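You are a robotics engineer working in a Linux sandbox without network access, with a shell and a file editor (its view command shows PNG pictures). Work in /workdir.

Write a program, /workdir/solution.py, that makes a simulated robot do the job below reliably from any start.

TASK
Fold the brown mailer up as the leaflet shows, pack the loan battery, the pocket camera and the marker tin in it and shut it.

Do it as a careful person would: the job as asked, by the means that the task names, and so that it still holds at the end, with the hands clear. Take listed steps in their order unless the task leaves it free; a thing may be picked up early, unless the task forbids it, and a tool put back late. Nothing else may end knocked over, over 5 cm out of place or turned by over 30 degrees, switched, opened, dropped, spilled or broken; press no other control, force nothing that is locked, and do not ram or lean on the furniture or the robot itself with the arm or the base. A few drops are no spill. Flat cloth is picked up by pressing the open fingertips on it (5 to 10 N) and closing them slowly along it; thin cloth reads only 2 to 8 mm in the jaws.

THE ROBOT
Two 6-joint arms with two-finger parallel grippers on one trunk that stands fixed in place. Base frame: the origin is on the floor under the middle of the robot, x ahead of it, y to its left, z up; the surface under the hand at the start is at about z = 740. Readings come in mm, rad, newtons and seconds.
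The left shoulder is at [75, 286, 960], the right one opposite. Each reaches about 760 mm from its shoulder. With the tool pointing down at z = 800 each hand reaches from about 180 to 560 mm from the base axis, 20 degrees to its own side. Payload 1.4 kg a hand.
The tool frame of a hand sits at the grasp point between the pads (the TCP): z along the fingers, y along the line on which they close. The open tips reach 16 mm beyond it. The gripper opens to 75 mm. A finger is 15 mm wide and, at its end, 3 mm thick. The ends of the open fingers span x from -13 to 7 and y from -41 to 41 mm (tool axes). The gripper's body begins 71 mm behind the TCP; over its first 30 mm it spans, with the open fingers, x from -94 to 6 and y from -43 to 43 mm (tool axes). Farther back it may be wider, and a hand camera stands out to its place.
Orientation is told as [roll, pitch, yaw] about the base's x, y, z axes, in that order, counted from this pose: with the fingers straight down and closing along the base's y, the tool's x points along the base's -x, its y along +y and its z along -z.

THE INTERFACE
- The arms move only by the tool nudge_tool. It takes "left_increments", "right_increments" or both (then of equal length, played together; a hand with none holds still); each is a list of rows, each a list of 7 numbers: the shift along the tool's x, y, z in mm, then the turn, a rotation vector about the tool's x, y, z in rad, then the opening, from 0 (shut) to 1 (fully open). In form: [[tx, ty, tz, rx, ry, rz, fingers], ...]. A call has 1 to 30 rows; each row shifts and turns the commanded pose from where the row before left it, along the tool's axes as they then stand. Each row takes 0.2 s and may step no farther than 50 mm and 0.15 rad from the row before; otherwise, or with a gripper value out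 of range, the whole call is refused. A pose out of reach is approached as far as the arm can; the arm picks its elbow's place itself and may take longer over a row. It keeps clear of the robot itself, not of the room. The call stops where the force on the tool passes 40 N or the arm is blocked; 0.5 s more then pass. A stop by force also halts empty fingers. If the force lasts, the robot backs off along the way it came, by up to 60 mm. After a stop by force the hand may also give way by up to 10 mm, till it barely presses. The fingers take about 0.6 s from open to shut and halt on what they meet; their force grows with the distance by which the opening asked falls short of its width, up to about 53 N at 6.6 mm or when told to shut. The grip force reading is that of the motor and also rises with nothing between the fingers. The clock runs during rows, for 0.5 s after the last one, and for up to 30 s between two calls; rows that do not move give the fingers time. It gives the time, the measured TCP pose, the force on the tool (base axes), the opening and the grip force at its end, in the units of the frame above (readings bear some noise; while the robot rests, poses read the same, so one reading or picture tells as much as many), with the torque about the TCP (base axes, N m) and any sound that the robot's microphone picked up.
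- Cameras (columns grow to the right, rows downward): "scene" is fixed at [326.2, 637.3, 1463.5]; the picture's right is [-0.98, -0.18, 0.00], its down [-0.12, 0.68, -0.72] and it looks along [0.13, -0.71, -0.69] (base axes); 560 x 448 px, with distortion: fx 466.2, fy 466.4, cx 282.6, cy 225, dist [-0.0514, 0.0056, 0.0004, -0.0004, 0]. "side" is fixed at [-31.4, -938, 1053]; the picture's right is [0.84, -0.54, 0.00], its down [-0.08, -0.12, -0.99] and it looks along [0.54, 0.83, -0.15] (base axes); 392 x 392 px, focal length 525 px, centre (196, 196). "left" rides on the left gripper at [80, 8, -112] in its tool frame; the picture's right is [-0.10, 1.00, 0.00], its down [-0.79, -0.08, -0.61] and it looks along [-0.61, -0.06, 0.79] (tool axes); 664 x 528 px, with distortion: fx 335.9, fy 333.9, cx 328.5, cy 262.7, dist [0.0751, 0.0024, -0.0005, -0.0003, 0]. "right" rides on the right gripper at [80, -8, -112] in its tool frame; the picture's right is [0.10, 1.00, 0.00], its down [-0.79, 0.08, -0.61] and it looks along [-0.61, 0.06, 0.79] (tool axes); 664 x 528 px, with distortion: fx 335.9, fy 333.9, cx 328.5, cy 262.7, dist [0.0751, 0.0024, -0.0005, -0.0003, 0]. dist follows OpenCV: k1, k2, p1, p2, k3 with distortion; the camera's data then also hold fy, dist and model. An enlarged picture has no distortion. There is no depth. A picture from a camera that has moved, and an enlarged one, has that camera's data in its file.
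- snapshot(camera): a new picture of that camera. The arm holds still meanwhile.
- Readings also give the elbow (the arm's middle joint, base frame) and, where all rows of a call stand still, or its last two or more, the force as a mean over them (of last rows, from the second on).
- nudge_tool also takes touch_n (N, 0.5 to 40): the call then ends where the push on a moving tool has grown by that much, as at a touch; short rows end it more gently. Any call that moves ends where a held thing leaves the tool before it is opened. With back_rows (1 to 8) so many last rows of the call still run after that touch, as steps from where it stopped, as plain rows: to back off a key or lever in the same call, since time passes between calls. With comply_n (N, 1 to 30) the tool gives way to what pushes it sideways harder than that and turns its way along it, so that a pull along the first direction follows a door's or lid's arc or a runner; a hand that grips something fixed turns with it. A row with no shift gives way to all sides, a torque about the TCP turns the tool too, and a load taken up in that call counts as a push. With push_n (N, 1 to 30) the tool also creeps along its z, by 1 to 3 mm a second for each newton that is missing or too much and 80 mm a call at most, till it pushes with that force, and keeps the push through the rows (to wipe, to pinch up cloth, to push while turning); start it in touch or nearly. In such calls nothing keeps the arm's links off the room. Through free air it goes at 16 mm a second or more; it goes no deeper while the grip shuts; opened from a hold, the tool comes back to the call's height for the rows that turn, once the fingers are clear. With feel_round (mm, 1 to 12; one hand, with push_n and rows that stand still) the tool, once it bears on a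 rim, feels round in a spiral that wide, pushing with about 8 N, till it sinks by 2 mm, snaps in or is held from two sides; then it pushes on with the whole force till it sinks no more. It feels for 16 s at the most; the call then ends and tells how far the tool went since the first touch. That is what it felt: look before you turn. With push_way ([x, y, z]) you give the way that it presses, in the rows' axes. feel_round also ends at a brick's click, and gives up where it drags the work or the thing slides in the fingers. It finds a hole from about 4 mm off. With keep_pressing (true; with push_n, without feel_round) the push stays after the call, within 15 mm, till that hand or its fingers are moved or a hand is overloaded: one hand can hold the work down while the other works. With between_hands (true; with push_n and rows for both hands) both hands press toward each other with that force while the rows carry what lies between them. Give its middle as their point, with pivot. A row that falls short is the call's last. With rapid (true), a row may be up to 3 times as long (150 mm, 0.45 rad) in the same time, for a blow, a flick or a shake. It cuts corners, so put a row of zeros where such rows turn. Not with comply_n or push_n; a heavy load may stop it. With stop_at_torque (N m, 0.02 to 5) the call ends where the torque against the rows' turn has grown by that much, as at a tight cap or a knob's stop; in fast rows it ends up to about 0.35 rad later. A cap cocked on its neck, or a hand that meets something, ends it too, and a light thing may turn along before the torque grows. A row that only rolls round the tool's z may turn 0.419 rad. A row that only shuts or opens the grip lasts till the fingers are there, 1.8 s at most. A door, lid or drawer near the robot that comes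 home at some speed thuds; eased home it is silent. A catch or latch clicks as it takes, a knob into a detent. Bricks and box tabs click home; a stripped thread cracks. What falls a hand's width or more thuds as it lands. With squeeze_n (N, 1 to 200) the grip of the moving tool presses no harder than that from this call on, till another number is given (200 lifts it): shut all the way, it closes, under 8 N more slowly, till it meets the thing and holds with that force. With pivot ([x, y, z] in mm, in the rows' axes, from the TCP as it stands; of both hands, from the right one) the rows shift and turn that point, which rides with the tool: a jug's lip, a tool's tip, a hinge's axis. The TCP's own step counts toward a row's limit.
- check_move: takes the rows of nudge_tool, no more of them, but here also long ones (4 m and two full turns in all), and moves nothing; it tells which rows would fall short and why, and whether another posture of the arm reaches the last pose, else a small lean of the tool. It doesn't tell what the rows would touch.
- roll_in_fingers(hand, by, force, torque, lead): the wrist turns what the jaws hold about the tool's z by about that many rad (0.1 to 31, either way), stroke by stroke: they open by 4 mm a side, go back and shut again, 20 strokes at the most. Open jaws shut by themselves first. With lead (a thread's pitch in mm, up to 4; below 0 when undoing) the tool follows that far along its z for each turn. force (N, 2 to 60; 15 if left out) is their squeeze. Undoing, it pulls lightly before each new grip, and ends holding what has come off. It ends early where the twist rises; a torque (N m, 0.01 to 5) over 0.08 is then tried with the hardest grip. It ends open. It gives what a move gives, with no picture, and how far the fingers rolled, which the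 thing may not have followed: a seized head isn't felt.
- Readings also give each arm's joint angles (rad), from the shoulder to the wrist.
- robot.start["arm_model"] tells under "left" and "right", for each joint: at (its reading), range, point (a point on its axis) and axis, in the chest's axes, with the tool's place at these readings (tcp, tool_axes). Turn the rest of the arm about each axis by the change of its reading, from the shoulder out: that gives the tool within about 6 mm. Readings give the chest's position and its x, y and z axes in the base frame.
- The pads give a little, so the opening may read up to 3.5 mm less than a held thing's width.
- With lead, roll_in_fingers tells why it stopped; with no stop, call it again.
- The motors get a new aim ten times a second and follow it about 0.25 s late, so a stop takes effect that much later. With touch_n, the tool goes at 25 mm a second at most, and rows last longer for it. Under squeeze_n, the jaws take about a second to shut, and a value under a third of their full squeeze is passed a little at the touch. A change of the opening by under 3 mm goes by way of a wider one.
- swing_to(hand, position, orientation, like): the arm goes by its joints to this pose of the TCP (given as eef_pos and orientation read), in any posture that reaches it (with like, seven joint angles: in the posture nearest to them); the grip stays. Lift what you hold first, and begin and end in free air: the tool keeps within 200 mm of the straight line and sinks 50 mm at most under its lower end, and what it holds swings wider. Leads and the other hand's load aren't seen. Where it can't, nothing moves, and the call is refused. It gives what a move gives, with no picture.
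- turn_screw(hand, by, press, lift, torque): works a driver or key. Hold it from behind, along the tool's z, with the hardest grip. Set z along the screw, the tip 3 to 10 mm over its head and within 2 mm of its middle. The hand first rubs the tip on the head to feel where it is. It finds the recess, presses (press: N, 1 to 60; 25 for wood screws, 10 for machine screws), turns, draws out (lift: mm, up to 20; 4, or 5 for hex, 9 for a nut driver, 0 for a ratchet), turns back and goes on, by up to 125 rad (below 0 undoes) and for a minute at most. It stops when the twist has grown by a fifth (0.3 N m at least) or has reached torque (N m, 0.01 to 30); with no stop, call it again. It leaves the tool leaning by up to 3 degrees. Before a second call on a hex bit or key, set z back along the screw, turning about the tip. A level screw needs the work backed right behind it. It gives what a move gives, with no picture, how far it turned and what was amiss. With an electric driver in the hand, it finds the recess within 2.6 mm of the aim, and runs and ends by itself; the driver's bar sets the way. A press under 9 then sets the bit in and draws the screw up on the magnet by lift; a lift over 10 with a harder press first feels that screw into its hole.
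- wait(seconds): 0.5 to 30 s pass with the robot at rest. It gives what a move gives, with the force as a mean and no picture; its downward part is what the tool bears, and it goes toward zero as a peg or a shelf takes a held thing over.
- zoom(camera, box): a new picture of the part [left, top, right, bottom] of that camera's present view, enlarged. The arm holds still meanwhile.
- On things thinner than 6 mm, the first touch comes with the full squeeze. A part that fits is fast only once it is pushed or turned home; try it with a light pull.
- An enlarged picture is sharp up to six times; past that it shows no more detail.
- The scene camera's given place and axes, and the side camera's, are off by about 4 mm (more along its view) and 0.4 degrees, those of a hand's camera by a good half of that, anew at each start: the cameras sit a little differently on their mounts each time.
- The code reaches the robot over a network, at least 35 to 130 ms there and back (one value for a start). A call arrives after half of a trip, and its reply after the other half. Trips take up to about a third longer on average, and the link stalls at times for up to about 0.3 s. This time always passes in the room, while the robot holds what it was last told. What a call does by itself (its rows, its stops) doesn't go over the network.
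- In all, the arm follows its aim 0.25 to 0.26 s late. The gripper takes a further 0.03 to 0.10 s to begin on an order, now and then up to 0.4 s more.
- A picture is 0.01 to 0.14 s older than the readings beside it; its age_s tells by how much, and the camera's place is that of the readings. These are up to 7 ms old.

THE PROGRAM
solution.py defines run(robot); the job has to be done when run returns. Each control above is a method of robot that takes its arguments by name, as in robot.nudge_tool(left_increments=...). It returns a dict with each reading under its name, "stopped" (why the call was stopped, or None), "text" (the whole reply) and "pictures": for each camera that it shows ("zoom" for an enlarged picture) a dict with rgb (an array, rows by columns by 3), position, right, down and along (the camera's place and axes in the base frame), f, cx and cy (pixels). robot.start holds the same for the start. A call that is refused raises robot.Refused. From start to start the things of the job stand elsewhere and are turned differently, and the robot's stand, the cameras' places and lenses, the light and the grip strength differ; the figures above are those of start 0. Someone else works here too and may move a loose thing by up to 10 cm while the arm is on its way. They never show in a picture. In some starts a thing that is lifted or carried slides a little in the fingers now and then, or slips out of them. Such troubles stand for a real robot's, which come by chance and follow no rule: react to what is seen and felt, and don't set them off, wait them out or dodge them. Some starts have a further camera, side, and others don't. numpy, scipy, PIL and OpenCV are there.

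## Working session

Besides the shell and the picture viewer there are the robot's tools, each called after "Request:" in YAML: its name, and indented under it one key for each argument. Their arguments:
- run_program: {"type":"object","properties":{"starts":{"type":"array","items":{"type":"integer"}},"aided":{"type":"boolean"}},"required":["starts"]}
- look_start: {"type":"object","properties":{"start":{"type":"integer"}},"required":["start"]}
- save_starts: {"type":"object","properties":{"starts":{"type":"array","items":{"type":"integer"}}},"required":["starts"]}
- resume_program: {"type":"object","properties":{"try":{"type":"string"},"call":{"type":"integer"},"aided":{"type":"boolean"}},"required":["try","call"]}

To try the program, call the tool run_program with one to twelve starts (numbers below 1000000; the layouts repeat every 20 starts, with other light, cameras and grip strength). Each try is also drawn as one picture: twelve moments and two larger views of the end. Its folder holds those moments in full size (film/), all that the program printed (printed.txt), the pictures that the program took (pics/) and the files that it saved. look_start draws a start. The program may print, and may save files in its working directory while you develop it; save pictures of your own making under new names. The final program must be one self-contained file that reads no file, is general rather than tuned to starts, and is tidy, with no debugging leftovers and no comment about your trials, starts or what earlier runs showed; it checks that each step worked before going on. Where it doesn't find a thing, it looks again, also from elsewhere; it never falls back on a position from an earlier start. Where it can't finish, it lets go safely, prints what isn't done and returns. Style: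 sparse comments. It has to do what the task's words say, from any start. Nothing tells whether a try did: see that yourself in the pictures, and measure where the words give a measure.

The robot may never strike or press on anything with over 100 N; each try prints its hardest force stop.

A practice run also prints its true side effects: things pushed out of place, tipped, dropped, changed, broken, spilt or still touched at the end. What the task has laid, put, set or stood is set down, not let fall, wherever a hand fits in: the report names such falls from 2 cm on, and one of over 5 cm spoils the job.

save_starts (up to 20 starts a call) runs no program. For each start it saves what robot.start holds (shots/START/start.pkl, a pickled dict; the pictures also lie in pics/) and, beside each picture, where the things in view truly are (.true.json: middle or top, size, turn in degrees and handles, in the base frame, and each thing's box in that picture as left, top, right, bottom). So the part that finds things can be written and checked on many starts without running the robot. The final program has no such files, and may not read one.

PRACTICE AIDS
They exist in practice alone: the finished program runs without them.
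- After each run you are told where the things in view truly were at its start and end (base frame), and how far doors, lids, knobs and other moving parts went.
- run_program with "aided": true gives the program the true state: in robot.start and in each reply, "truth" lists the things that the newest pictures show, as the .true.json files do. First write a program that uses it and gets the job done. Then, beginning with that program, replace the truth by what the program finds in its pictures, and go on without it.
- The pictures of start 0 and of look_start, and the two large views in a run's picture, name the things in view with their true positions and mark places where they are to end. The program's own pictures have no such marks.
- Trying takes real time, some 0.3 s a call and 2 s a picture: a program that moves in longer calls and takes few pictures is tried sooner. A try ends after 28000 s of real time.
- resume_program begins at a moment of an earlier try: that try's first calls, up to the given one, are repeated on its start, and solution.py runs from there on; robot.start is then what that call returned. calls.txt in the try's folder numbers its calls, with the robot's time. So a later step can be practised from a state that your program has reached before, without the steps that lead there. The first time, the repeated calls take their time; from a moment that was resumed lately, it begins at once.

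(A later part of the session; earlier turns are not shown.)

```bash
    bench.shift(1, 120, 0, 0)


def swing(bench, s, panel, spot, keys, force=0.0, step=8):
    """Follows a panel round its crease with the shut fingers. Keys are (angle, heading, lean, twist)."""
    keys = np.array(keys, float)
    ways = np.vstack([np.linspace(a, b, int(np.ceil(abs(b - a).max() / 8)) + 1)[1:] for a, b in zip(keys, keys[1:])])
    bench.go(s, *[bench.behind(s, panel, {**bench.angles, panel: angle}, spot, attitude, force) for angle, *attitude in ways], step=step)


def raise_front(bench, s=1, u=-55):
    """Takes the front wall up by its edge, then over by its face."""
    hold_flap(bench, -s)
    start = min(bench.angles['front'], 62)
    points = apply(inv(bench.place) @ bench.tip(s, (u, 0, 0), FRONT_ATTITUDE), FINGERS)
    rise = min(17.0, 51.7 * way(start)[1] - 6)
    ahead = points[abs(points[:, 2] - rise) < 2, 1].max()

    def at(angle, radius, press=0.0, lift=0.0):
        out, up = way(angle)
        return (bench.tip(s, (u, -51 - radius * out - ahead, radius * up - rise), FRONT_ATTITUDE),
                bench.push(s, 0, press * out + lift * up, lift * out - press * up))
    bench.bring(s, at(start - 2, 68)[0], 0.0, 20)
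    bench.go(s, at(start, 51.7, 1.2, 0.2), *[at(a, 51.7, 0.8, 1.2) for a in np.arange(start + 8, 71, 8)], step=6)
    swing(bench, s, 'front', (u, -103 + rise), ((70, *FRONT_ATTITUDE), (160, *FRONT_ATTITUDE)), 1.6)
    show(bench, 'front over')
    bench.rig.wait(25)
    swing(bench, s, 'front', (u, -92), ((160, *FRONT_ATTITUDE), (70, *FRONT_ATTITUDE)), 0, 14)
    bench.angles['front'] = 88


def bend_wing(bench, s, goal):
    """Pinches a wing and turns it to an angle, from where it springs part of the way back."""
    name, lid = 'wing' + MARK[s], panel_frames(bench.angles)['lid']
    start = bench.angles[name]

    def at(angle, radius=13):
        out, up = way(angle)
        return bench.tip(s, apply(lid, [87.4 + radius * out, 150, CARD / 2 + radius * up]), (90 - angle, 66, 0), (-2, 0, 15.6))
    bench.bring(s, at(start, 58), 0.7, 10)
    bench.go(s, at(start), step=15)
    bench.pinch(s)
    bench.go(s, *[at(a) for a in np.linspace(start, goal, 8)])
    end = bench.angles[name] = start + 0.6 * (goal - start)
    bench.go(s, at(end), 0.25, at(end, 62))


def fold_ear(bench, s, wall):
    hold_flap(bench, -s)
    panel, keys = wall + ' ear' + MARK[s], EAR_KEYS[wall]
    spot = (127, 66 if wall == 'back' else -66)
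    first = bench.behind(s, panel, {**bench.angles, panel: keys[0][0]}, spot, keys[0][1:])[0]
    bench.bring(s, shifted(first, bench.push(s, 45, 0, 8)), 0.0, 20, 70)
    bench.go(s, first, step=12)
    swing(bench, s, panel, spot, keys, 0.4)
    show(bench, panel + ' over')
    bench.rig.wait(8)
    swing(bench, s, panel, spot, (keys[3], keys[2], (80, *keys[2][1:])))
    bench.angles[panel] = 85
    bench.shift(s, 55, 0, 25)


def square_wall(bench, s, wall):
    """Pushes the front or the back wall upright."""
    hold_flap(bench, -s)
    panel, spot, attitude = ('front', (55, -92), FRONT_ATTITUDE) if wall == 'front' else ('lid', (55, 125), LID_ATTITUDE)
    first = bench.behind(s, panel, {wall: min(66, bench.angles[wall] - 12)}, spot, attitude)[0]
    aside = shifted(first, bench.push(s, 120, 0, 0) if wall == 'back' else 45 * UP)
    bench.bring(s, aside, 0.0, 0, 90)
    bench.go(s, first)
    bench.go(s, *[bench.behind(s, panel, {wall: a}, spot, attitude, f) for a, f in ((80, 0.4), (88, 1.0), (94, 1.6))], step=4)
    show(bench, wall + ' pushed')
    bench.rig.wait(4)
    bench.go(s, (first, FREE), aside, step=15)
    bench.angles[wall] = 86


def on_side(outer, turned, radius, off=0.0):
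    """A point at some distance along the inner wall and off its outer face, and that face's normal."""
    F = panel_frames({'outer+': outer, 'top+': min(turned, 90), 'inner+': max(turned - 90, 0)})['inner+']
    return apply(F, [152.6 + radius, -8, CARD / 2 - off]), -F[:3, 2]


def astride(outward):
    return 0, 35, 0, outward


BASE_HOLD = ((42, -3), (60, 35, 5))


def raise_side(bench, s):
    """Pinches the inner wall and pulls the outer wall up by it."""
    def at(outer, turned):
        return bench.tip(s, on_side(outer, turned, 32)[0], astride(90 - outer - turned))
    if bench.angles['outer' + MARK[s]] < 10:
        lift_flap(bench, s, *BASE_HOLD)
    bench.hold(-s, *BASE_HOLD)
    start = max(0, bench.angles['outer' + MARK[s]] - 5)
    bench.bring(s, at(start, 45 - start * 0.4) @ pose(p=[0, 0, -35]), 0.7, 10)
    bench.go(s, at(start, 45 - start * 0.4), step=12)
    bench.pinch(s)
    bench.go(s, *[at(a, 45 - a * 0.4) for a in np.linspace(start, 90, 10)], step=8)
    show(bench, 'raised')
    bench.go(s, at(70, 15), at(55, 20), step=10)
    bench.go(s, 0.5, at(55, 20) @ pose(p=[0, 0, -45]))
    bench.angles['outer' + MARK[s]] = 40


def rolling(bench, s, outer, turned, outward, spare=None, force=1.2):
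    point, normal = on_side(outer, turned, 36, 1.5 if spare else 3.5)
    width = 0 if spare is None else max(0, (96.5 + spare - point[0]) / way(outward)[0])
    return (bench.tip(s, point, astride(outward), (0, width / 2 + 1.2, 15.6)), width / 75,
            bench.push(s, *(-force * normal - [0.4, 0, 0])))


def roll_side(bench, s, keys):
    """The leading finger rolls the inner wall over, the other comes down outside; the jaws shut and draw the tab home."""
    rig, hand = bench.rig, HAND[s]
    bench.go(s, *[rolling(bench, s, *k) for k in keys], step=7)
    show(bench, 'over')
    bench.go(s, rolling(bench, s, 90, 62, 8, 16), step=7)
    bench.go(s, *[rolling(bench, s, 90, *k, 1.8) for k in ((75, 8, 16), (90, 8, 15), (105, 7, 14), (120, 6, 12), (133, 5, 9),
                                                           (146, 3, 6), (158, 2, 4))], step=6)
    show(bench, 'down', hand)
    shut, clicks = bench.tip(s, (93.5, -5, 19), astride(0)), rig.clicks
    rig.play({hand: rig.line(hand, (shut, 0.12, FREE), step=3) + [(shut, 0.0, FREE)] * 8}, squeeze_n=50)
    for pull in (0, 6, 10):
        if rig.width(hand) > 8:
            rig.play({hand: [(shut, 0.0, pull * UP)] * 8})
    show(bench, 'shut %.1f %s' % (rig.width(hand), bench.reached(s)), hand)
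    rig.play({hand: [(shut, 0.0, -f * UP) for f in (0, 0, 0, 4, 8, 11, 14, 16, 18, 18)]}, squeeze_n=8)
    show(bench, 'drawn %.1f %s' % (rig.width(hand), bench.reached(s)), hand)
    bench.go(s, (bench.tip(s, (93.5, -5, bench.reached(s)[2]), astride(0)), FREE), 0.25)
    bench.shift(s, 0, -12, 60)
    home = rig.clicks > clicks
    bench.angles.update({'outer' + MARK[s]: 90 if home else 75, 'top' + MARK[s]: 90, 'inner' + MARK[s]: 90 if home else 20})


def clamp(bench, s, height=32, press=8):
    """Holds the box by a finished side wall."""
    if bench.holds.get(s) != height:
        bench.bring(s, bench.tip(s, (93.5, -6, height), astride(0)), 0.35, 72 - height)
        bench.rig.grasp(HAND[s], 25)
        bench.go(s, -press * UP)
        bench.holds[s] = height


def unclamp(bench, s):
    if s in bench.holds:
        bench.go(s, FREE, 0.3)
        bench.shift(s, 0, -12, 60)


def roll_raised_side(bench, s):
    bench.bring(s, shifted(rolling(bench, s, *ROLL_FROM_RAISED[0])[0], bench.push(s, 25, 0, -3)), 0.0, 25, 60)
    roll_side(bench, s, ROLL_FROM_RAISED)


def first_side(bench, s):
    outer = 'outer' + MARK[s]
    bench.ensure('raise the first side wall', lambda a: a[outer] > 28, lambda: raise_side(bench, s), side_ranges(s, 70, 60))
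    bench.hold(-s, *BASE_HOLD)
    roll_raised_side(bench, s)


def second_side(bench, s):
    """The other hand tilts the box by its finished wall, so that the fingers get under the flat flap."""
    clamp(bench, -s, 16, 16)
    if bench.angles['outer' + MARK[s]] > 35:
        return roll_raised_side(bench, s)
    flat, first = bench.rig[HAND[-s]].target, rolling(bench, s, 16, 0, 66)[0]
    bench.bring(s, shifted(first, bench.push(s, 50, 0, 0)), 0.0, 20, 80)
    bench.go(-s, FREE, about(apply(bench.place, [-96.5 * s, 0, 0]), -s * bench.place[:3, 1] * np.radians(13)) @ flat, turn=0.04)
    show(bench, 'tilted')
    bench.go(s, first, step=12)
    bench.go(-s, flat, -16 * UP, turn=0.04)
    show(bench, 'under')
    roll_side(bench, s, ROLL_FROM_FLAT)


def side_ranges(s, outer, turned):
    return {'outer' + MARK[s]: (0, outer), 'top' + MARK[s]: (0, turned)}


def fold_walls(bench):
    bench.ensure('start the front and back creases', lambda a: a['front'] > 14 and a['back'] > 22, lambda: start_creases(bench),
                 {'front': (0, 60), 'back': (0, 70), 'wing+': (0, 50), 'top-': (0, 50)})
    bench.ensure('raise the back wall', lambda a: a['back'] > 78, lambda: raise_back(bench), {'back': (20, 110), 'wing+': (0, 50)})
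    bench.ensure('straighten the wing', lambda a: a['wing+'] < 9, lambda: bend_wing(bench, 1, -22), {'wing+': (-25, 50)}, 2, False)
    bench.ensure('raise the front wall', lambda a: a['front'] > 78, lambda: raise_front(bench), {'front': (0, 115)})


def fold_ears(bench):
    for s in HAND:
        for wall in ('front', 'back'):
            ear = wall + ' ear' + MARK[s]
            bench.ensure('fold the ' + HAND[s] + ' ' + wall + ' ear', lambda a: a[ear] > 70, lambda: fold_ear(bench, s, wall),
                         {wall: (65, 105), ear: (0, 120)})
        if s == 1:
            hold_flap(bench, 1)
            bench.shift(-1, 40, 0, 50)
    for wall in ('front', 'back'):
        bench.ensure('square the ' + wall + ' wall', lambda a: a[wall] > 85, lambda: square_wall(bench, -1, wall), {wall: (65, 105)},
                     2, False)
    bench.shift(1, 15, -15, 70)
    bench.inspect()


def fold_sides(bench):
    for s, act in ((-1, first_side), (1, second_side)):
        bench.ensure('lock the ' + HAND[s] + ' side wall', lambda a: rolled(a, s) > 165 and a['outer' + MARK[s]] > 82,
                     lambda: act(bench, s), side_ranges(s, 95, 180), 4)
        names = [name + MARK[s] for name in ('outer', 'top', 'inner', 'front ear', 'back ear')]
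        bench.angles.update(dict.fromkeys(names, 90.0))
        bench.locked += names
        if s == -1:
            bench.shift(1, 25, -8, 50)
            bench.shift(1, 65, -4, 30)
    unclamp(bench, -1)
E
cat > j_shut.py <<'E'


# ---------------------------------------------------------------- shutting

def fold_tuck(bench, s):
    """Pinches the tuck flap by its corner and turns it forward."""
    def at(angle):
        F = bench.place @ panel_frames({**bench.angles, 'lid': bench.angles['lid'] - 0.12 * (angle - start), 'tuck': angle})['tuck']
        R = F[:3, :3] @ tool_axes([-s * 0.94, -0.34, 0], [0, -1, 0])
        return pose(R, apply(F, [s * 62, 220, CARD / 2]) - R @ TIP)
    start = bench.angles['tuck']
    clamp(bench, -s)
    bench.bring(s, at(start) @ pose(p=[0, 0, -45]), 0.7, 0)
    bench.go(s, at(start), step=15)
    bench.pinch(s)
    bench.go(s, *[at(a) for a in np.linspace(start, 90, 10)])
    show(bench, 'tuck over')
    bench.rig.wait(8)
    bench.go(s, *[at(a) for a in range(90, 49, -10)])
    bench.go(s, 0.2, at(50) @ pose(p=[0, 0, -60]))
    bench.angles['tuck'] = 48


def fold_wing(bench, s):
    """The leading finger takes the wing round, the other passes behind the lid, and the jaws press the fold."""
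    rig, hand, name = bench.rig, HAND[s], 'wing' + MARK[s]
    clamp(bench, -s)
    bench.ensure('start a wing', lambda a: a[name] > 22, lambda: bend_wing(bench, s, 70), {name: (-20, 70)})
    lid = panel_frames(bench.angles)['lid']

    def at(angle, radius, off, force=0.0, open_to=None):
        out, up = way(angle)
        point = apply(lid, [87.4 + radius * out + off * up, 143, radius * up - off * out])
        width = 0 if open_to is None else radius * up - off * out + open_to
        return (bench.tip(s, point, (90, 66, 0), (-2, width / 2 + 1.2, 15.6)), width / 75,
                bench.push(s, *(force * lid[:3, :3] @ [-up, 0, out])))
    bench.bring(s, shifted(at(0, 65, 6)[0], bench.push(s, 0, -15, 0)), 0.0, 0, 90)
    bench.go(s, at(0, 60, 8), at(5, 33, 6), step=15)
    bench.go(s, *[at(a, 30, 2, 0.9) for a in (25, 40, 55)], step=7)
    bench.go(s, *[at(a, 29, 2, 1.3, 14) for a in (70, 85, 100, 115, 130)], step=6)
    shut = bench.tip(s, apply(lid, [62, 143, 4]), (90, 66, 0), (-2, 0, 15.6))
    rig.play({hand: rig.line(hand, at(140, 30, 2, 1.0, 9), (shut, 0.1, FREE), step=4) + [(shut, 0.0, FREE)] * 5}, squeeze_n=12)
    show(bench, 'wing shut %.1f' % rig.width(hand))
    bench.go(s, at(130, 30, 2, 0, 10), at(105, 36, 3, 0, 10), at(80, 40, 6, 0, 10), step=8)
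    bench.shift(s, 45, 0, 15)
    bench.angles[name] = 94


def on_tuck(bench, s, lid, tuck, force, drag=0.0):
    angles = {**bench.angles, 'back': 90, 'lid': lid, 'tuck': tuck}
    T, push = bench.behind(s, 'tuck', angles, (12, 229), (45, np.interp(lid + tuck, (60, 170), (20, 56)), 45), force)
    return T, push + drag * (bench.place @ panel_frames(angles)['tuck'])[:3, 1]


def on_lid(bench, s, lid, force, drag=0.0):
    angles = {**bench.angles, 'back': 91, 'lid': lid}
    attitude = (np.interp(lid, (10, 50), (103, 88)), np.interp(lid, (20, 80), (58, 45)), -90)
    T, push = bench.behind(s, 'lid', angles, (10, 186), attitude, force)
    return T, push + drag * (bench.place @ panel_frames(angles)['lid'])[:3, 1]


def shut_lid(bench, s):
    """One hand steers the tuck flap in behind the front wall while the other lowers the lid."""
    rig = bench.rig
    bench.bring(s, on_tuck(bench, s, -4, 35, 0)[0], 0.0, 20, 225)
    bench.go(s, *[on_tuck(bench, s, *k) for k in ((-4, 50, 0.6), (0, 65, 1.6), (6, 76, 2), (14, 82, 2.2), (22, 86, 2.3), (18, 98, 2.6),
                                                  (13, 110, 2.9), (10, 121, 3.1, 0.4), (8, 130, 3.2, 0.7))], step=5)
    bench.angles.update(lid=8, tuck=130)
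    show(bench, 'tuck over')
    bench.bring(-s, shifted(on_lid(bench, -s, 8, 0)[0], bench.push(-s, 0, 22, 3)), 0.0, 25, 180)
    bench.go(-s, on_lid(bench, -s, 8, 0), on_lid(bench, -s, 8, 1), step=8)
    for keys in (((11, 125), (14, 120), (18, 116), (22, 114), (26, 113), (30, 112)), ((34, 112), (38, 112), (42, 112), (46, 112), (50, 112), (55, 111)),
                 ((60, 110), (64, 110), (68, 109), (71, 108), (74, 106))):
        rig.play({HAND[s]: rig.line(HAND[s], *[on_tuck(bench, s, a, t, np.interp(t, (110, 130), (1.8, 3))) for a, t in keys], step=20),
                  HAND[-s]: rig.line(HAND[-s], *[on_lid(bench, -s, a, 1.4, 0.3) for a, _ in keys], step=20)})
        bench.angles.update(lid=keys[-1][0], tuck=keys[-1][1])
        show(bench, 'lid %d' % keys[-1][0])
    bench.shift(s, 20, -30, 25)
    bench.go(-s, *[on_lid(bench, -s, a, f) for a, f in ((80, 2), (86, 3), (90, 6), (91, 8))], step=3)
    bench.angles.update(lid=90, tuck=90)
    show(bench, 'pressed')
    rig.wait(28)
    bench.shift(-s, 0, 0, 40)


def shut(bench):
    for s in (1, -1):
        name = 'wing' + MARK[s]
        bench.ensure('fold the ' + HAND[s] + ' wing', lambda a: a[name] > 88, lambda: fold_wing(bench, s), {name: (0, 125)})
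        if s == 1:
            unclamp(bench, -1)
            bench.inspect()
    bench.ensure('fold the tuck flap', lambda a: a['tuck'] > 35, lambda: fold_tuck(bench, -1), {'lid': (-15, 20), 'tuck': (0, 80)})
    unclamp(bench, 1)
    bench.inspect()
    bench.ensure('shut the lid', lambda a: a['back'] + a['lid'] > 174, lambda: shut_lid(bench, -1), {'lid': (0, 95), 'tuck': (30, 120)}, 1)
E
cat > devtools.py <<'E'
import pickle, time, os, copy, glob
np.set_printoptions(precision=1,suppress=True,linewidth=200)
DRY=False; SHOW=True; HELP=True
class Spy:
    """dev wrapper: counts calls, logs pictures and replies"""
    def __init__(s,robot,n=0):
        s.r=robot; s.start=robot.start; s.Refused=robot.Refused; s.n=n; s.tag=''; s.truth={}; s.note(robot.start); s.k=0; s.t=0
    def note(s,r):
        for t in r.get('truth') or []: s.truth[t['name']]=dict(t,n=s.n)
    def __getattr__(s,k):
        def f(**a):
            r=getattr(s.r,k)(**a); s.n+=1; s.note(r); s.t=r.get('time',s.t)
            with open('calls.pk','ab') as o: pickle.dump((s.n,k,a,{x:y for x,y in r.items() if x not in('pictures','truth')}),o)
            for c,p in r.get('pictures',{}).items():
                p=dict(p,rgb=cv2.imencode('.jpg',p['rgb'],[cv2.IMWRITE_JPEG_QUALITY,97,cv2.IMWRITE_JPEG_SAMPLING_FACTOR,cv2.IMWRITE_JPEG_SAMPLING_FACTOR_444])[1])
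                with open('log.pk','ab') as o: pickle.dump(dict(cam=a.get('camera',c),pic=p,tag=f'{s.n} {s.tag}',truth=r.get('truth'),n=s.n),o)
                s.k+=1
            if r.get('heard'): print('   HEARD',s.n,r['heard'])
            for l in r.get('text','').split('\n'):
                if 'out of reach' in l: print('   SHORT',s.n,l[:200])
            return r
        return f
SPY=[None]
def note(*a):
    if not DRY: print('  ',SPY[0].n if SPY[0] else '',*a)
_look=Rig.look
def look(self,*a):
    v=_look(self,*a); v.n=self.robot.n; v.camera=a[0]
    with open('views.pk','ab') as o: pickle.dump((v.n,v.place,self.gains[a[0]]),o)
    return v
Rig.look=look
def freeze(o):
    if type(o).__name__ in ('Arm','Table'): return ('@',type(o).__name__,freeze(o.__dict__))
    if type(o).__name__ in ('Rig','Spy'): return ('@@',)
    if isinstance(o,dict): return {k:freeze(v) for k,v in o.items() if k!='pictures'}
    if isinstance(o,(list,tuple)): return type(o)(freeze(v) for v in o)
    return o
def thaw(o,rig):
    if isinstance(o,tuple) and len(o) and isinstance(o[0],str) and o[0]=='@':
        c=globals()[o[1]]; x=c.__new__(c); x.__dict__.update(thaw(o[2],rig)); return x
    if isinstance(o,tuple) and len(o) and isinstance(o[0],str) and o[0]=='@@': return rig
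    if isinstance(o,dict): return {k:thaw(v,rig) for k,v in o.items()}
    if isinstance(o,(list,tuple)): return type(o)(thaw(v,rig) for v in o)
    return o
def rundir(r): return sorted(glob.glob(f'/workdir/runs/{int(r):03d}_*'))[0]
def save(b,name=''):
    if DRY: return
    rig=b.rig; pickle.dump((rig.robot.n,freeze(rig.__dict__),freeze({k:v for k,v in b.__dict__.items() if k!='rig'}),rig.robot.truth),open(f'ck_{rig.robot.n}.pkl','wb'))
    if name: print('CK',name,rig.robot.n,'t',rig.reply['time'])
def resume(robot,run,call):
    n,d,more,*truth=pickle.load(open(f'{rundir(run)}/ck_{call}.pkl','rb')); rig=Rig.__new__(Rig); rig.__dict__.update(thaw(d,rig)); rig.robot=SPY[0]=Spy(robot,n)
    if truth: rig.robot.truth=truth[0]
    b=Bench(rig,None); b.__dict__.update(thaw(more,rig)); return b
TN={'base':'','front':'front wall','back':'back wall','lid':'lid','tuck':'tuck flap'}
for _m,_s in(('+','right'),('-','left')):
    for _a,_b in (('front ear','front ear'),('back ear','back ear'),('outer','outer wall'),('top','wall top'),('inner','inner wall'),('wing','lid wing')): TN[_a+_m]=_s+' '+_b
TITEM={'battery':'loan battery','camera':'pocket camera','tin':'marker tin'}
def tangles(spy,age=10**6):
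    return {k:spy.truth['brown mailer '+n]['now'] for k,n in TN.items() if n and 'brown mailer '+n in spy.truth and spy.truth['brown mailer '+n]['n']>=spy.n-age}
def tplace(spy,name='brown mailer'):
    t=spy.truth[name]; return planar(*t['centre'][:2],np.radians(t['yaw']))
def short(k): return k.replace('front ear','fe').replace('back ear','be').replace('outer','o').replace('inner','i').replace('top','t').replace('wing','w').replace('front','F').replace('back','B')
LAST={}
def changed(a):
    s=' '.join(f'{short(k)}={v:.0f}' for k,v in a.items() if abs(v-LAST.get(k,0))>1.5)
    LAST.update({k:v for k,v in a.items() if abs(v-LAST.get(k,0))>1.5}); return s
def show(b,tag,cam='scene'):
    if DRY or not SHOW: return
    rig=b.rig; spy=rig.robot; spy.tag=str(tag)
    if cam=='scene': rig.look('scene',apply(b.place,[0,30,40]),230)
    else: rig.look(cam)
    spy.tag=''; t=spy.truth.get('brown mailer'); pos=''
    if t and t['n']==spy.n and hasattr(b,'off'):
        d=difference(inv(b.place)@b.off@tplace(spy)); pos=f"| {d[0]:.0f},{d[1]:.0f},{np.degrees(d[5]):.0f} tilt {t['tilt']}"
    print(f"   {spy.n} {tag}: ",changed(tangles(spy,0)),pos)
_track=track
def track(views,place,angles,ranges,locked):
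    spy=SPY[0]; t0=time.process_time(); p,a,e=_track(views,place,angles,ranges,locked); b=BENCH[0]
    with open('tracks.pk','ab') as o: pickle.dump(dict(ns=[v.n for v in views],place=place,angles=angles,ranges=ranges,locked=list(locked),off=getattr(b,'off',None),truth=dict(spy.truth)),o)
    if 'brown mailer' not in spy.truth or not hasattr(b,'off'):
        print(f'  {spy.n} SEE',changed(a),np.r_[p[:2,3],np.degrees(yaw_of(p))]); return p,a,e
    T=b.off@tplace(spy); d=difference(inv(T)@p); ta=tangles(spy,len(views)); m=difference(inv(place)@T)
    def merged(x): return {k:(v+x.get('inner'+k[3:],0) if k[:3]=='top' else v) for k,v in x.items() if k[:5]!='inner' and k not in locked}
    err={k:merged(a)[k]-v for k,v in merged({k:v for k,v in tangles(spy).items()}).items() if k in ta}
    bad=np.hypot(*d[:2])>4 or abs(d[5])>.035 or any(abs(x)>7 for x in err.values())
    print(f'  {spy.n} SEE',changed(ta),f'| moved {m[0]:.0f},{m[1]:.0f},{np.degrees(m[5]):.0f} | err {d[0]:.1f},{d[1]:.1f},{np.degrees(d[5]):.1f}',' '.join(f'{short(k)}:{x:+.0f}' for k,x in err.items() if abs(x)>2.5),f'{time.process_time()-t0:.1f}s t={spy.t:.0f}','TRACKBAD' if bad else '')
    if bad and HELP: return T,{**a,**{k:v for k,v in ta.items() if k not in locked}},e
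    return p,a,e
BENCH=[None]
_init=Bench.__init__
def init(self,*a): _init(self,*a); BENCH[0]=self
Bench.__init__=init
_inspect=Bench.inspect
def inspect(self,*a,**k):
    if DRY:
        for s in HAND:
            if s not in self.holds: self.watch(s)
        return
    _inspect(self,*a,**k); save(self)
Bench.inspect=inspect
def anchor(b):
    if 'brown mailer' in SPY[0].truth: b.off=b.place@inv(tplace(SPY[0])); note('off',difference(b.off)*[1,1,1,57,57,57])
def fresh(robot):
    SPY[0]=Spy(robot); return SPY[0]
E
cat > off.py <<'E'
import sys; sys.path.insert(0,'/workdir/dev')
exec(open('/workdir/dev/lib.py').read()); exec(open('/workdir/dev/devtools.py').read())
from mont import mont, stream, logs
class Fake:
    start={}; Refused=Exception
def calls(r): return stream(rundir(r)+'/calls.pk')
def views_of(r):
    meta={n:(p,g) for n,p,g in stream(rundir(r)+'/views.pk')}; L={l['n']:l for l in stream(rundir(r)+'/log.pk')}
    def get(n):
        l=L[n]; v=View(dict(l['pic'],rgb=cv2.imdecode(l['pic']['rgb'],1)),*meta[n]); v.camera=l['cam']; v.n=n; v.truth=l['truth']; return v
    get.all=L; return get
exec(open('/workdir/dev/geo.py').read())
E
cat > mont.py <<'E'
"""python3 mont.py RUN[,RUN..] 'calls or tag' cols width"""
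import sys,pickle,cv2,glob,numpy as np
def mont(ims,cols,w,path='/workdir/pics/m.png',labels=None):
    out=[]
    for i,im in enumerate(ims):
        h=int(w*.8); s=min(w/im.shape[1],h/im.shape[0]); r=cv2.resize(im,None,fx=s,fy=s,interpolation=cv2.INTER_AREA if s<1 else cv2.INTER_CUBIC)
        o=np.zeros((h,w,3),'u1'); o[:r.shape[0],:r.shape[1]]=r[:h,:w]
        cv2.putText(o,str(labels[i] if labels else i),(4,16),0,.5,(255,0,0),2); out.append(o)
    while len(out)%cols: out.append(np.zeros_like(out[0]))
    cv2.imwrite(path,np.vstack([np.hstack(out[i:i+cols]) for i in range(0,len(out),cols)])[:,:,::-1])
def stream(p):
    out=[]
    with open(p,'rb') as f:
        while True:
            try: out.append(pickle.load(f))
            except EOFError: return out
def logs(r): return stream(sorted(glob.glob(f'/workdir/runs/{int(r):03d}_*'))[0]+'/log.pk')
if __name__=='__main__':
    ims=[]; lab=[]; args=sys.argv[1:]; opt=[]
    while args[-1].isdigit(): opt.insert(0,int(args.pop()))
    for a in args:
        rs,q=a.split(':')
        rs=range(int(rs.split('-')[0]),int(rs.split('-')[-1])+1)
        for r in rs:
            for l in logs(r):
                if (q[0].isdigit() and any(int(x.split('-')[0])<=l['n']<=int(x.split('-')[-1]) for x in q.split(','))) or (not q[0].isdigit() and q in l['tag']):
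                    ims.append(cv2.imdecode(l['pic']['rgb'],1)); lab.append(f"{r}:{l['tag']}")
    cols=opt[0] if opt else 4
    mont(ims,cols,(opt[1] if len(opt)>1 else 1400)//cols,labels=lab); print(len(ims))
E
cat > dry.py <<'E'
"""python3 dry.py xc yc yaw lim [draw calls]: runs the folding without the robot and lists tight clearances"""
import sys; exec(open("/workdir/dev/off.py").read())
DRY=True; LOG=[]; LIM=6; LOW=np.full((200,260),999.); QUIET=False; SKIP=('table',)
def play(self,paths,**o):
    n=max(map(len,paths.values())); b=BENCH[0]; worst={}; line=sys._getframe(1); names=[]
    while line: names.append(line.f_code.co_name); line=line.f_back
    for i in range(n):
        for h,p in paths.items(): self[h].row(*p[min(i,len(p)-1)]); self[h].q=self[h].aim
        if i%2==0 or i==n-1:
            hands={h:(self[h].target,self[h].grip) for h in HANDS}
            for h in paths:
                Q=apply(inv(b.place),cloud(h,*hands[h])[0]); Q=Q[(Q[:,2]<90)&(abs(Q[:,0])<640)&(abs(Q[:,1])<490)]
                np.minimum.at(LOW,(np.int32(Q[:,1]/5+100),np.int32(Q[:,0]/5+130)),Q[:,2])
            for k,(d,w) in clear(hands,b.place,b.angles,getattr(b,'edge',None),LIM).items():
                if w=='tip' or (k[0] not in [h[0] for h in paths] and k!='arms'): continue
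                if QUIET and not any(x in k for x in QUIET): continue
                if d<worst.get(k,(99,))[0]: worst[k]=(d,f'{w}@{i}')
    LOG.append((hands,b.place,dict(b.angles)))
    if worst: print(len(LOG)-1,'<'.join(x for x in names[:5] if x not in('move','go','run','<module>','<lambda>','ensure','_inspect')),n,ctext(worst))
    self.rows=getattr(self,'rows',0)+n+3; self.clicks+=1
def wait(self,s): self.rows+=s*5
Rig.play=play; Rig.wait=wait; Rig.width=lambda s,h:max(1.5,75*s[h].grip)
def drybench(xc,yc,yaw=-90):
    st=pickle.load(open('/workdir/shots/7/start.pkl','rb')); Fake.start=st; rig=Rig(Fake()); b=Bench(rig,planar(xc,yc,np.radians(yaw))); b.edge=xc-(140 if xc<390 else 90)
    for h in HANDS: rig[h].aim=rig[h].q=rig[h].solve(parked(h))[0]; rig[h].command=parked(h)
    return b
if __name__=='__main__':
    b=drybench(*map(float,sys.argv[1:4])); LIM=float(sys.argv[4])
    if LIM<0: LIM=-LIM; QUIET=('reach','shelf','leaflet','arms')
    b.inspect(); fold_walls(b); fold_ears(b); b.angles.update(front=88,back=88); fold_sides(b); np.save('low.npy',LOW); b.inspect(); shut(b)
    print(len(LOG),'calls',b.rig.rows*.2,'s')
    if len(sys.argv)>5: sheet([draw(*LOG[i],label=str(i),size=360,span=560) for i in eval(sys.argv[5])],4)
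E
python3 build.py; time python3 dry.py 385 0 -90 5
```

```text
30 bend_by_lid<start_creases 11 r:table=2(body@10)
31 shift<start_creases 6 r:table=2(body@4) r:wing+=-1(body@0)
33 bring<watch<inspect<fold_walls 19 r:table=2(body@0)
39 bring<raise_back 2 r:table=-2(body@1)
40 raise_back 5 r:table=-2(body@0) r:wing+=2(body@4)
41 bend_by_lid<raise_back 33 r:wing+=-1(finger@4) r:lid=-1(finger@2)
42 bend_by_lid<raise_back 12 r:wing+=-1(finger@11)
49 bend_wing 8 r:reach=-6(@7)
61 swing<fold_ear 23 r:front ear+=4(finger@22)
68 swing<fold_ear 21 r:front ear+=1(finger@20) r:back ear+=4(finger@20)
69 swing<fold_ear 9 r:front ear+=2(finger@0)
79 swing<fold_ear 23 l:front ear-=4(finger@22)
86 swing<fold_ear 21 l:front ear-=1(finger@20) l:back ear-=4(finger@20)
87 swing<fold_ear 9 l:front ear-=2(finger@0)
121 second_side 10 l:top-=-1(finger@6) l:inner-=-1(finger@8)
123 second_side 10 l:top-=-1(finger@2) l:inner-=-1(finger@0)
149 fold_wing 12 r:wing+=-1(finger@8)
150 fold_wing<shut 8 r:wing+=-1(finger@4) r:tuck=0(finger@4)
151 fold_wing 7 r:lid=2(finger@0) r:tuck=2(finger@0) r:wing+=-0(finger@2)
157 bring<clamp<fold_wing 13 r:wing+=4(finger@12)
158 bring<clamp<fold_wing 4 r:wing+=3(finger@2)
159 grasp<clamp<fold_wing 6 r:wing+=-1(finger@0)
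160 clamp<fold_wing 2 r:wing+=-1(finger@0)
165 bend_wing 15 l:wing-=-1(finger@2)
171 fold_wing 12 l:wing-=-1(finger@4)
172 fold_wing<shut 8 l:wing-=-1(finger@4) l:tuck=0(finger@4)
173 fold_wing 7 l:lid=2(finger@0) l:tuck=2(finger@0) l:wing-=-1(finger@0)
179 fold_tuck 19 l:reach=3(@18)
180 fold_tuck 9 l:reach=3(@0)
183 unclamp<shut 3 r:wing+=-1(finger@0)
184 shift<unclamp<shut 4 r:wing+=1(finger@0) r:tuck=4(finger@2)
192 shut_lid<shut 6 r:wing+=1(finger@2) r:lid=-1(finger@5)
193 shut_lid<shut 6 r:tuck=-1(finger@2) r:lid=-1(finger@2) r:wing+=1(finger@5)
194 shut_lid<shut 5 r:tuck=-1(finger@0) r:lid=-1(finger@4) r:wing+=4(finger@4)
196 shut_lid 12 r:tuck=-1(finger@11) r:lid=-1(finger@11)
200 calls 595.0 s
real	0m12.447s
user	0m11.026s
sys	0m0.201s
```

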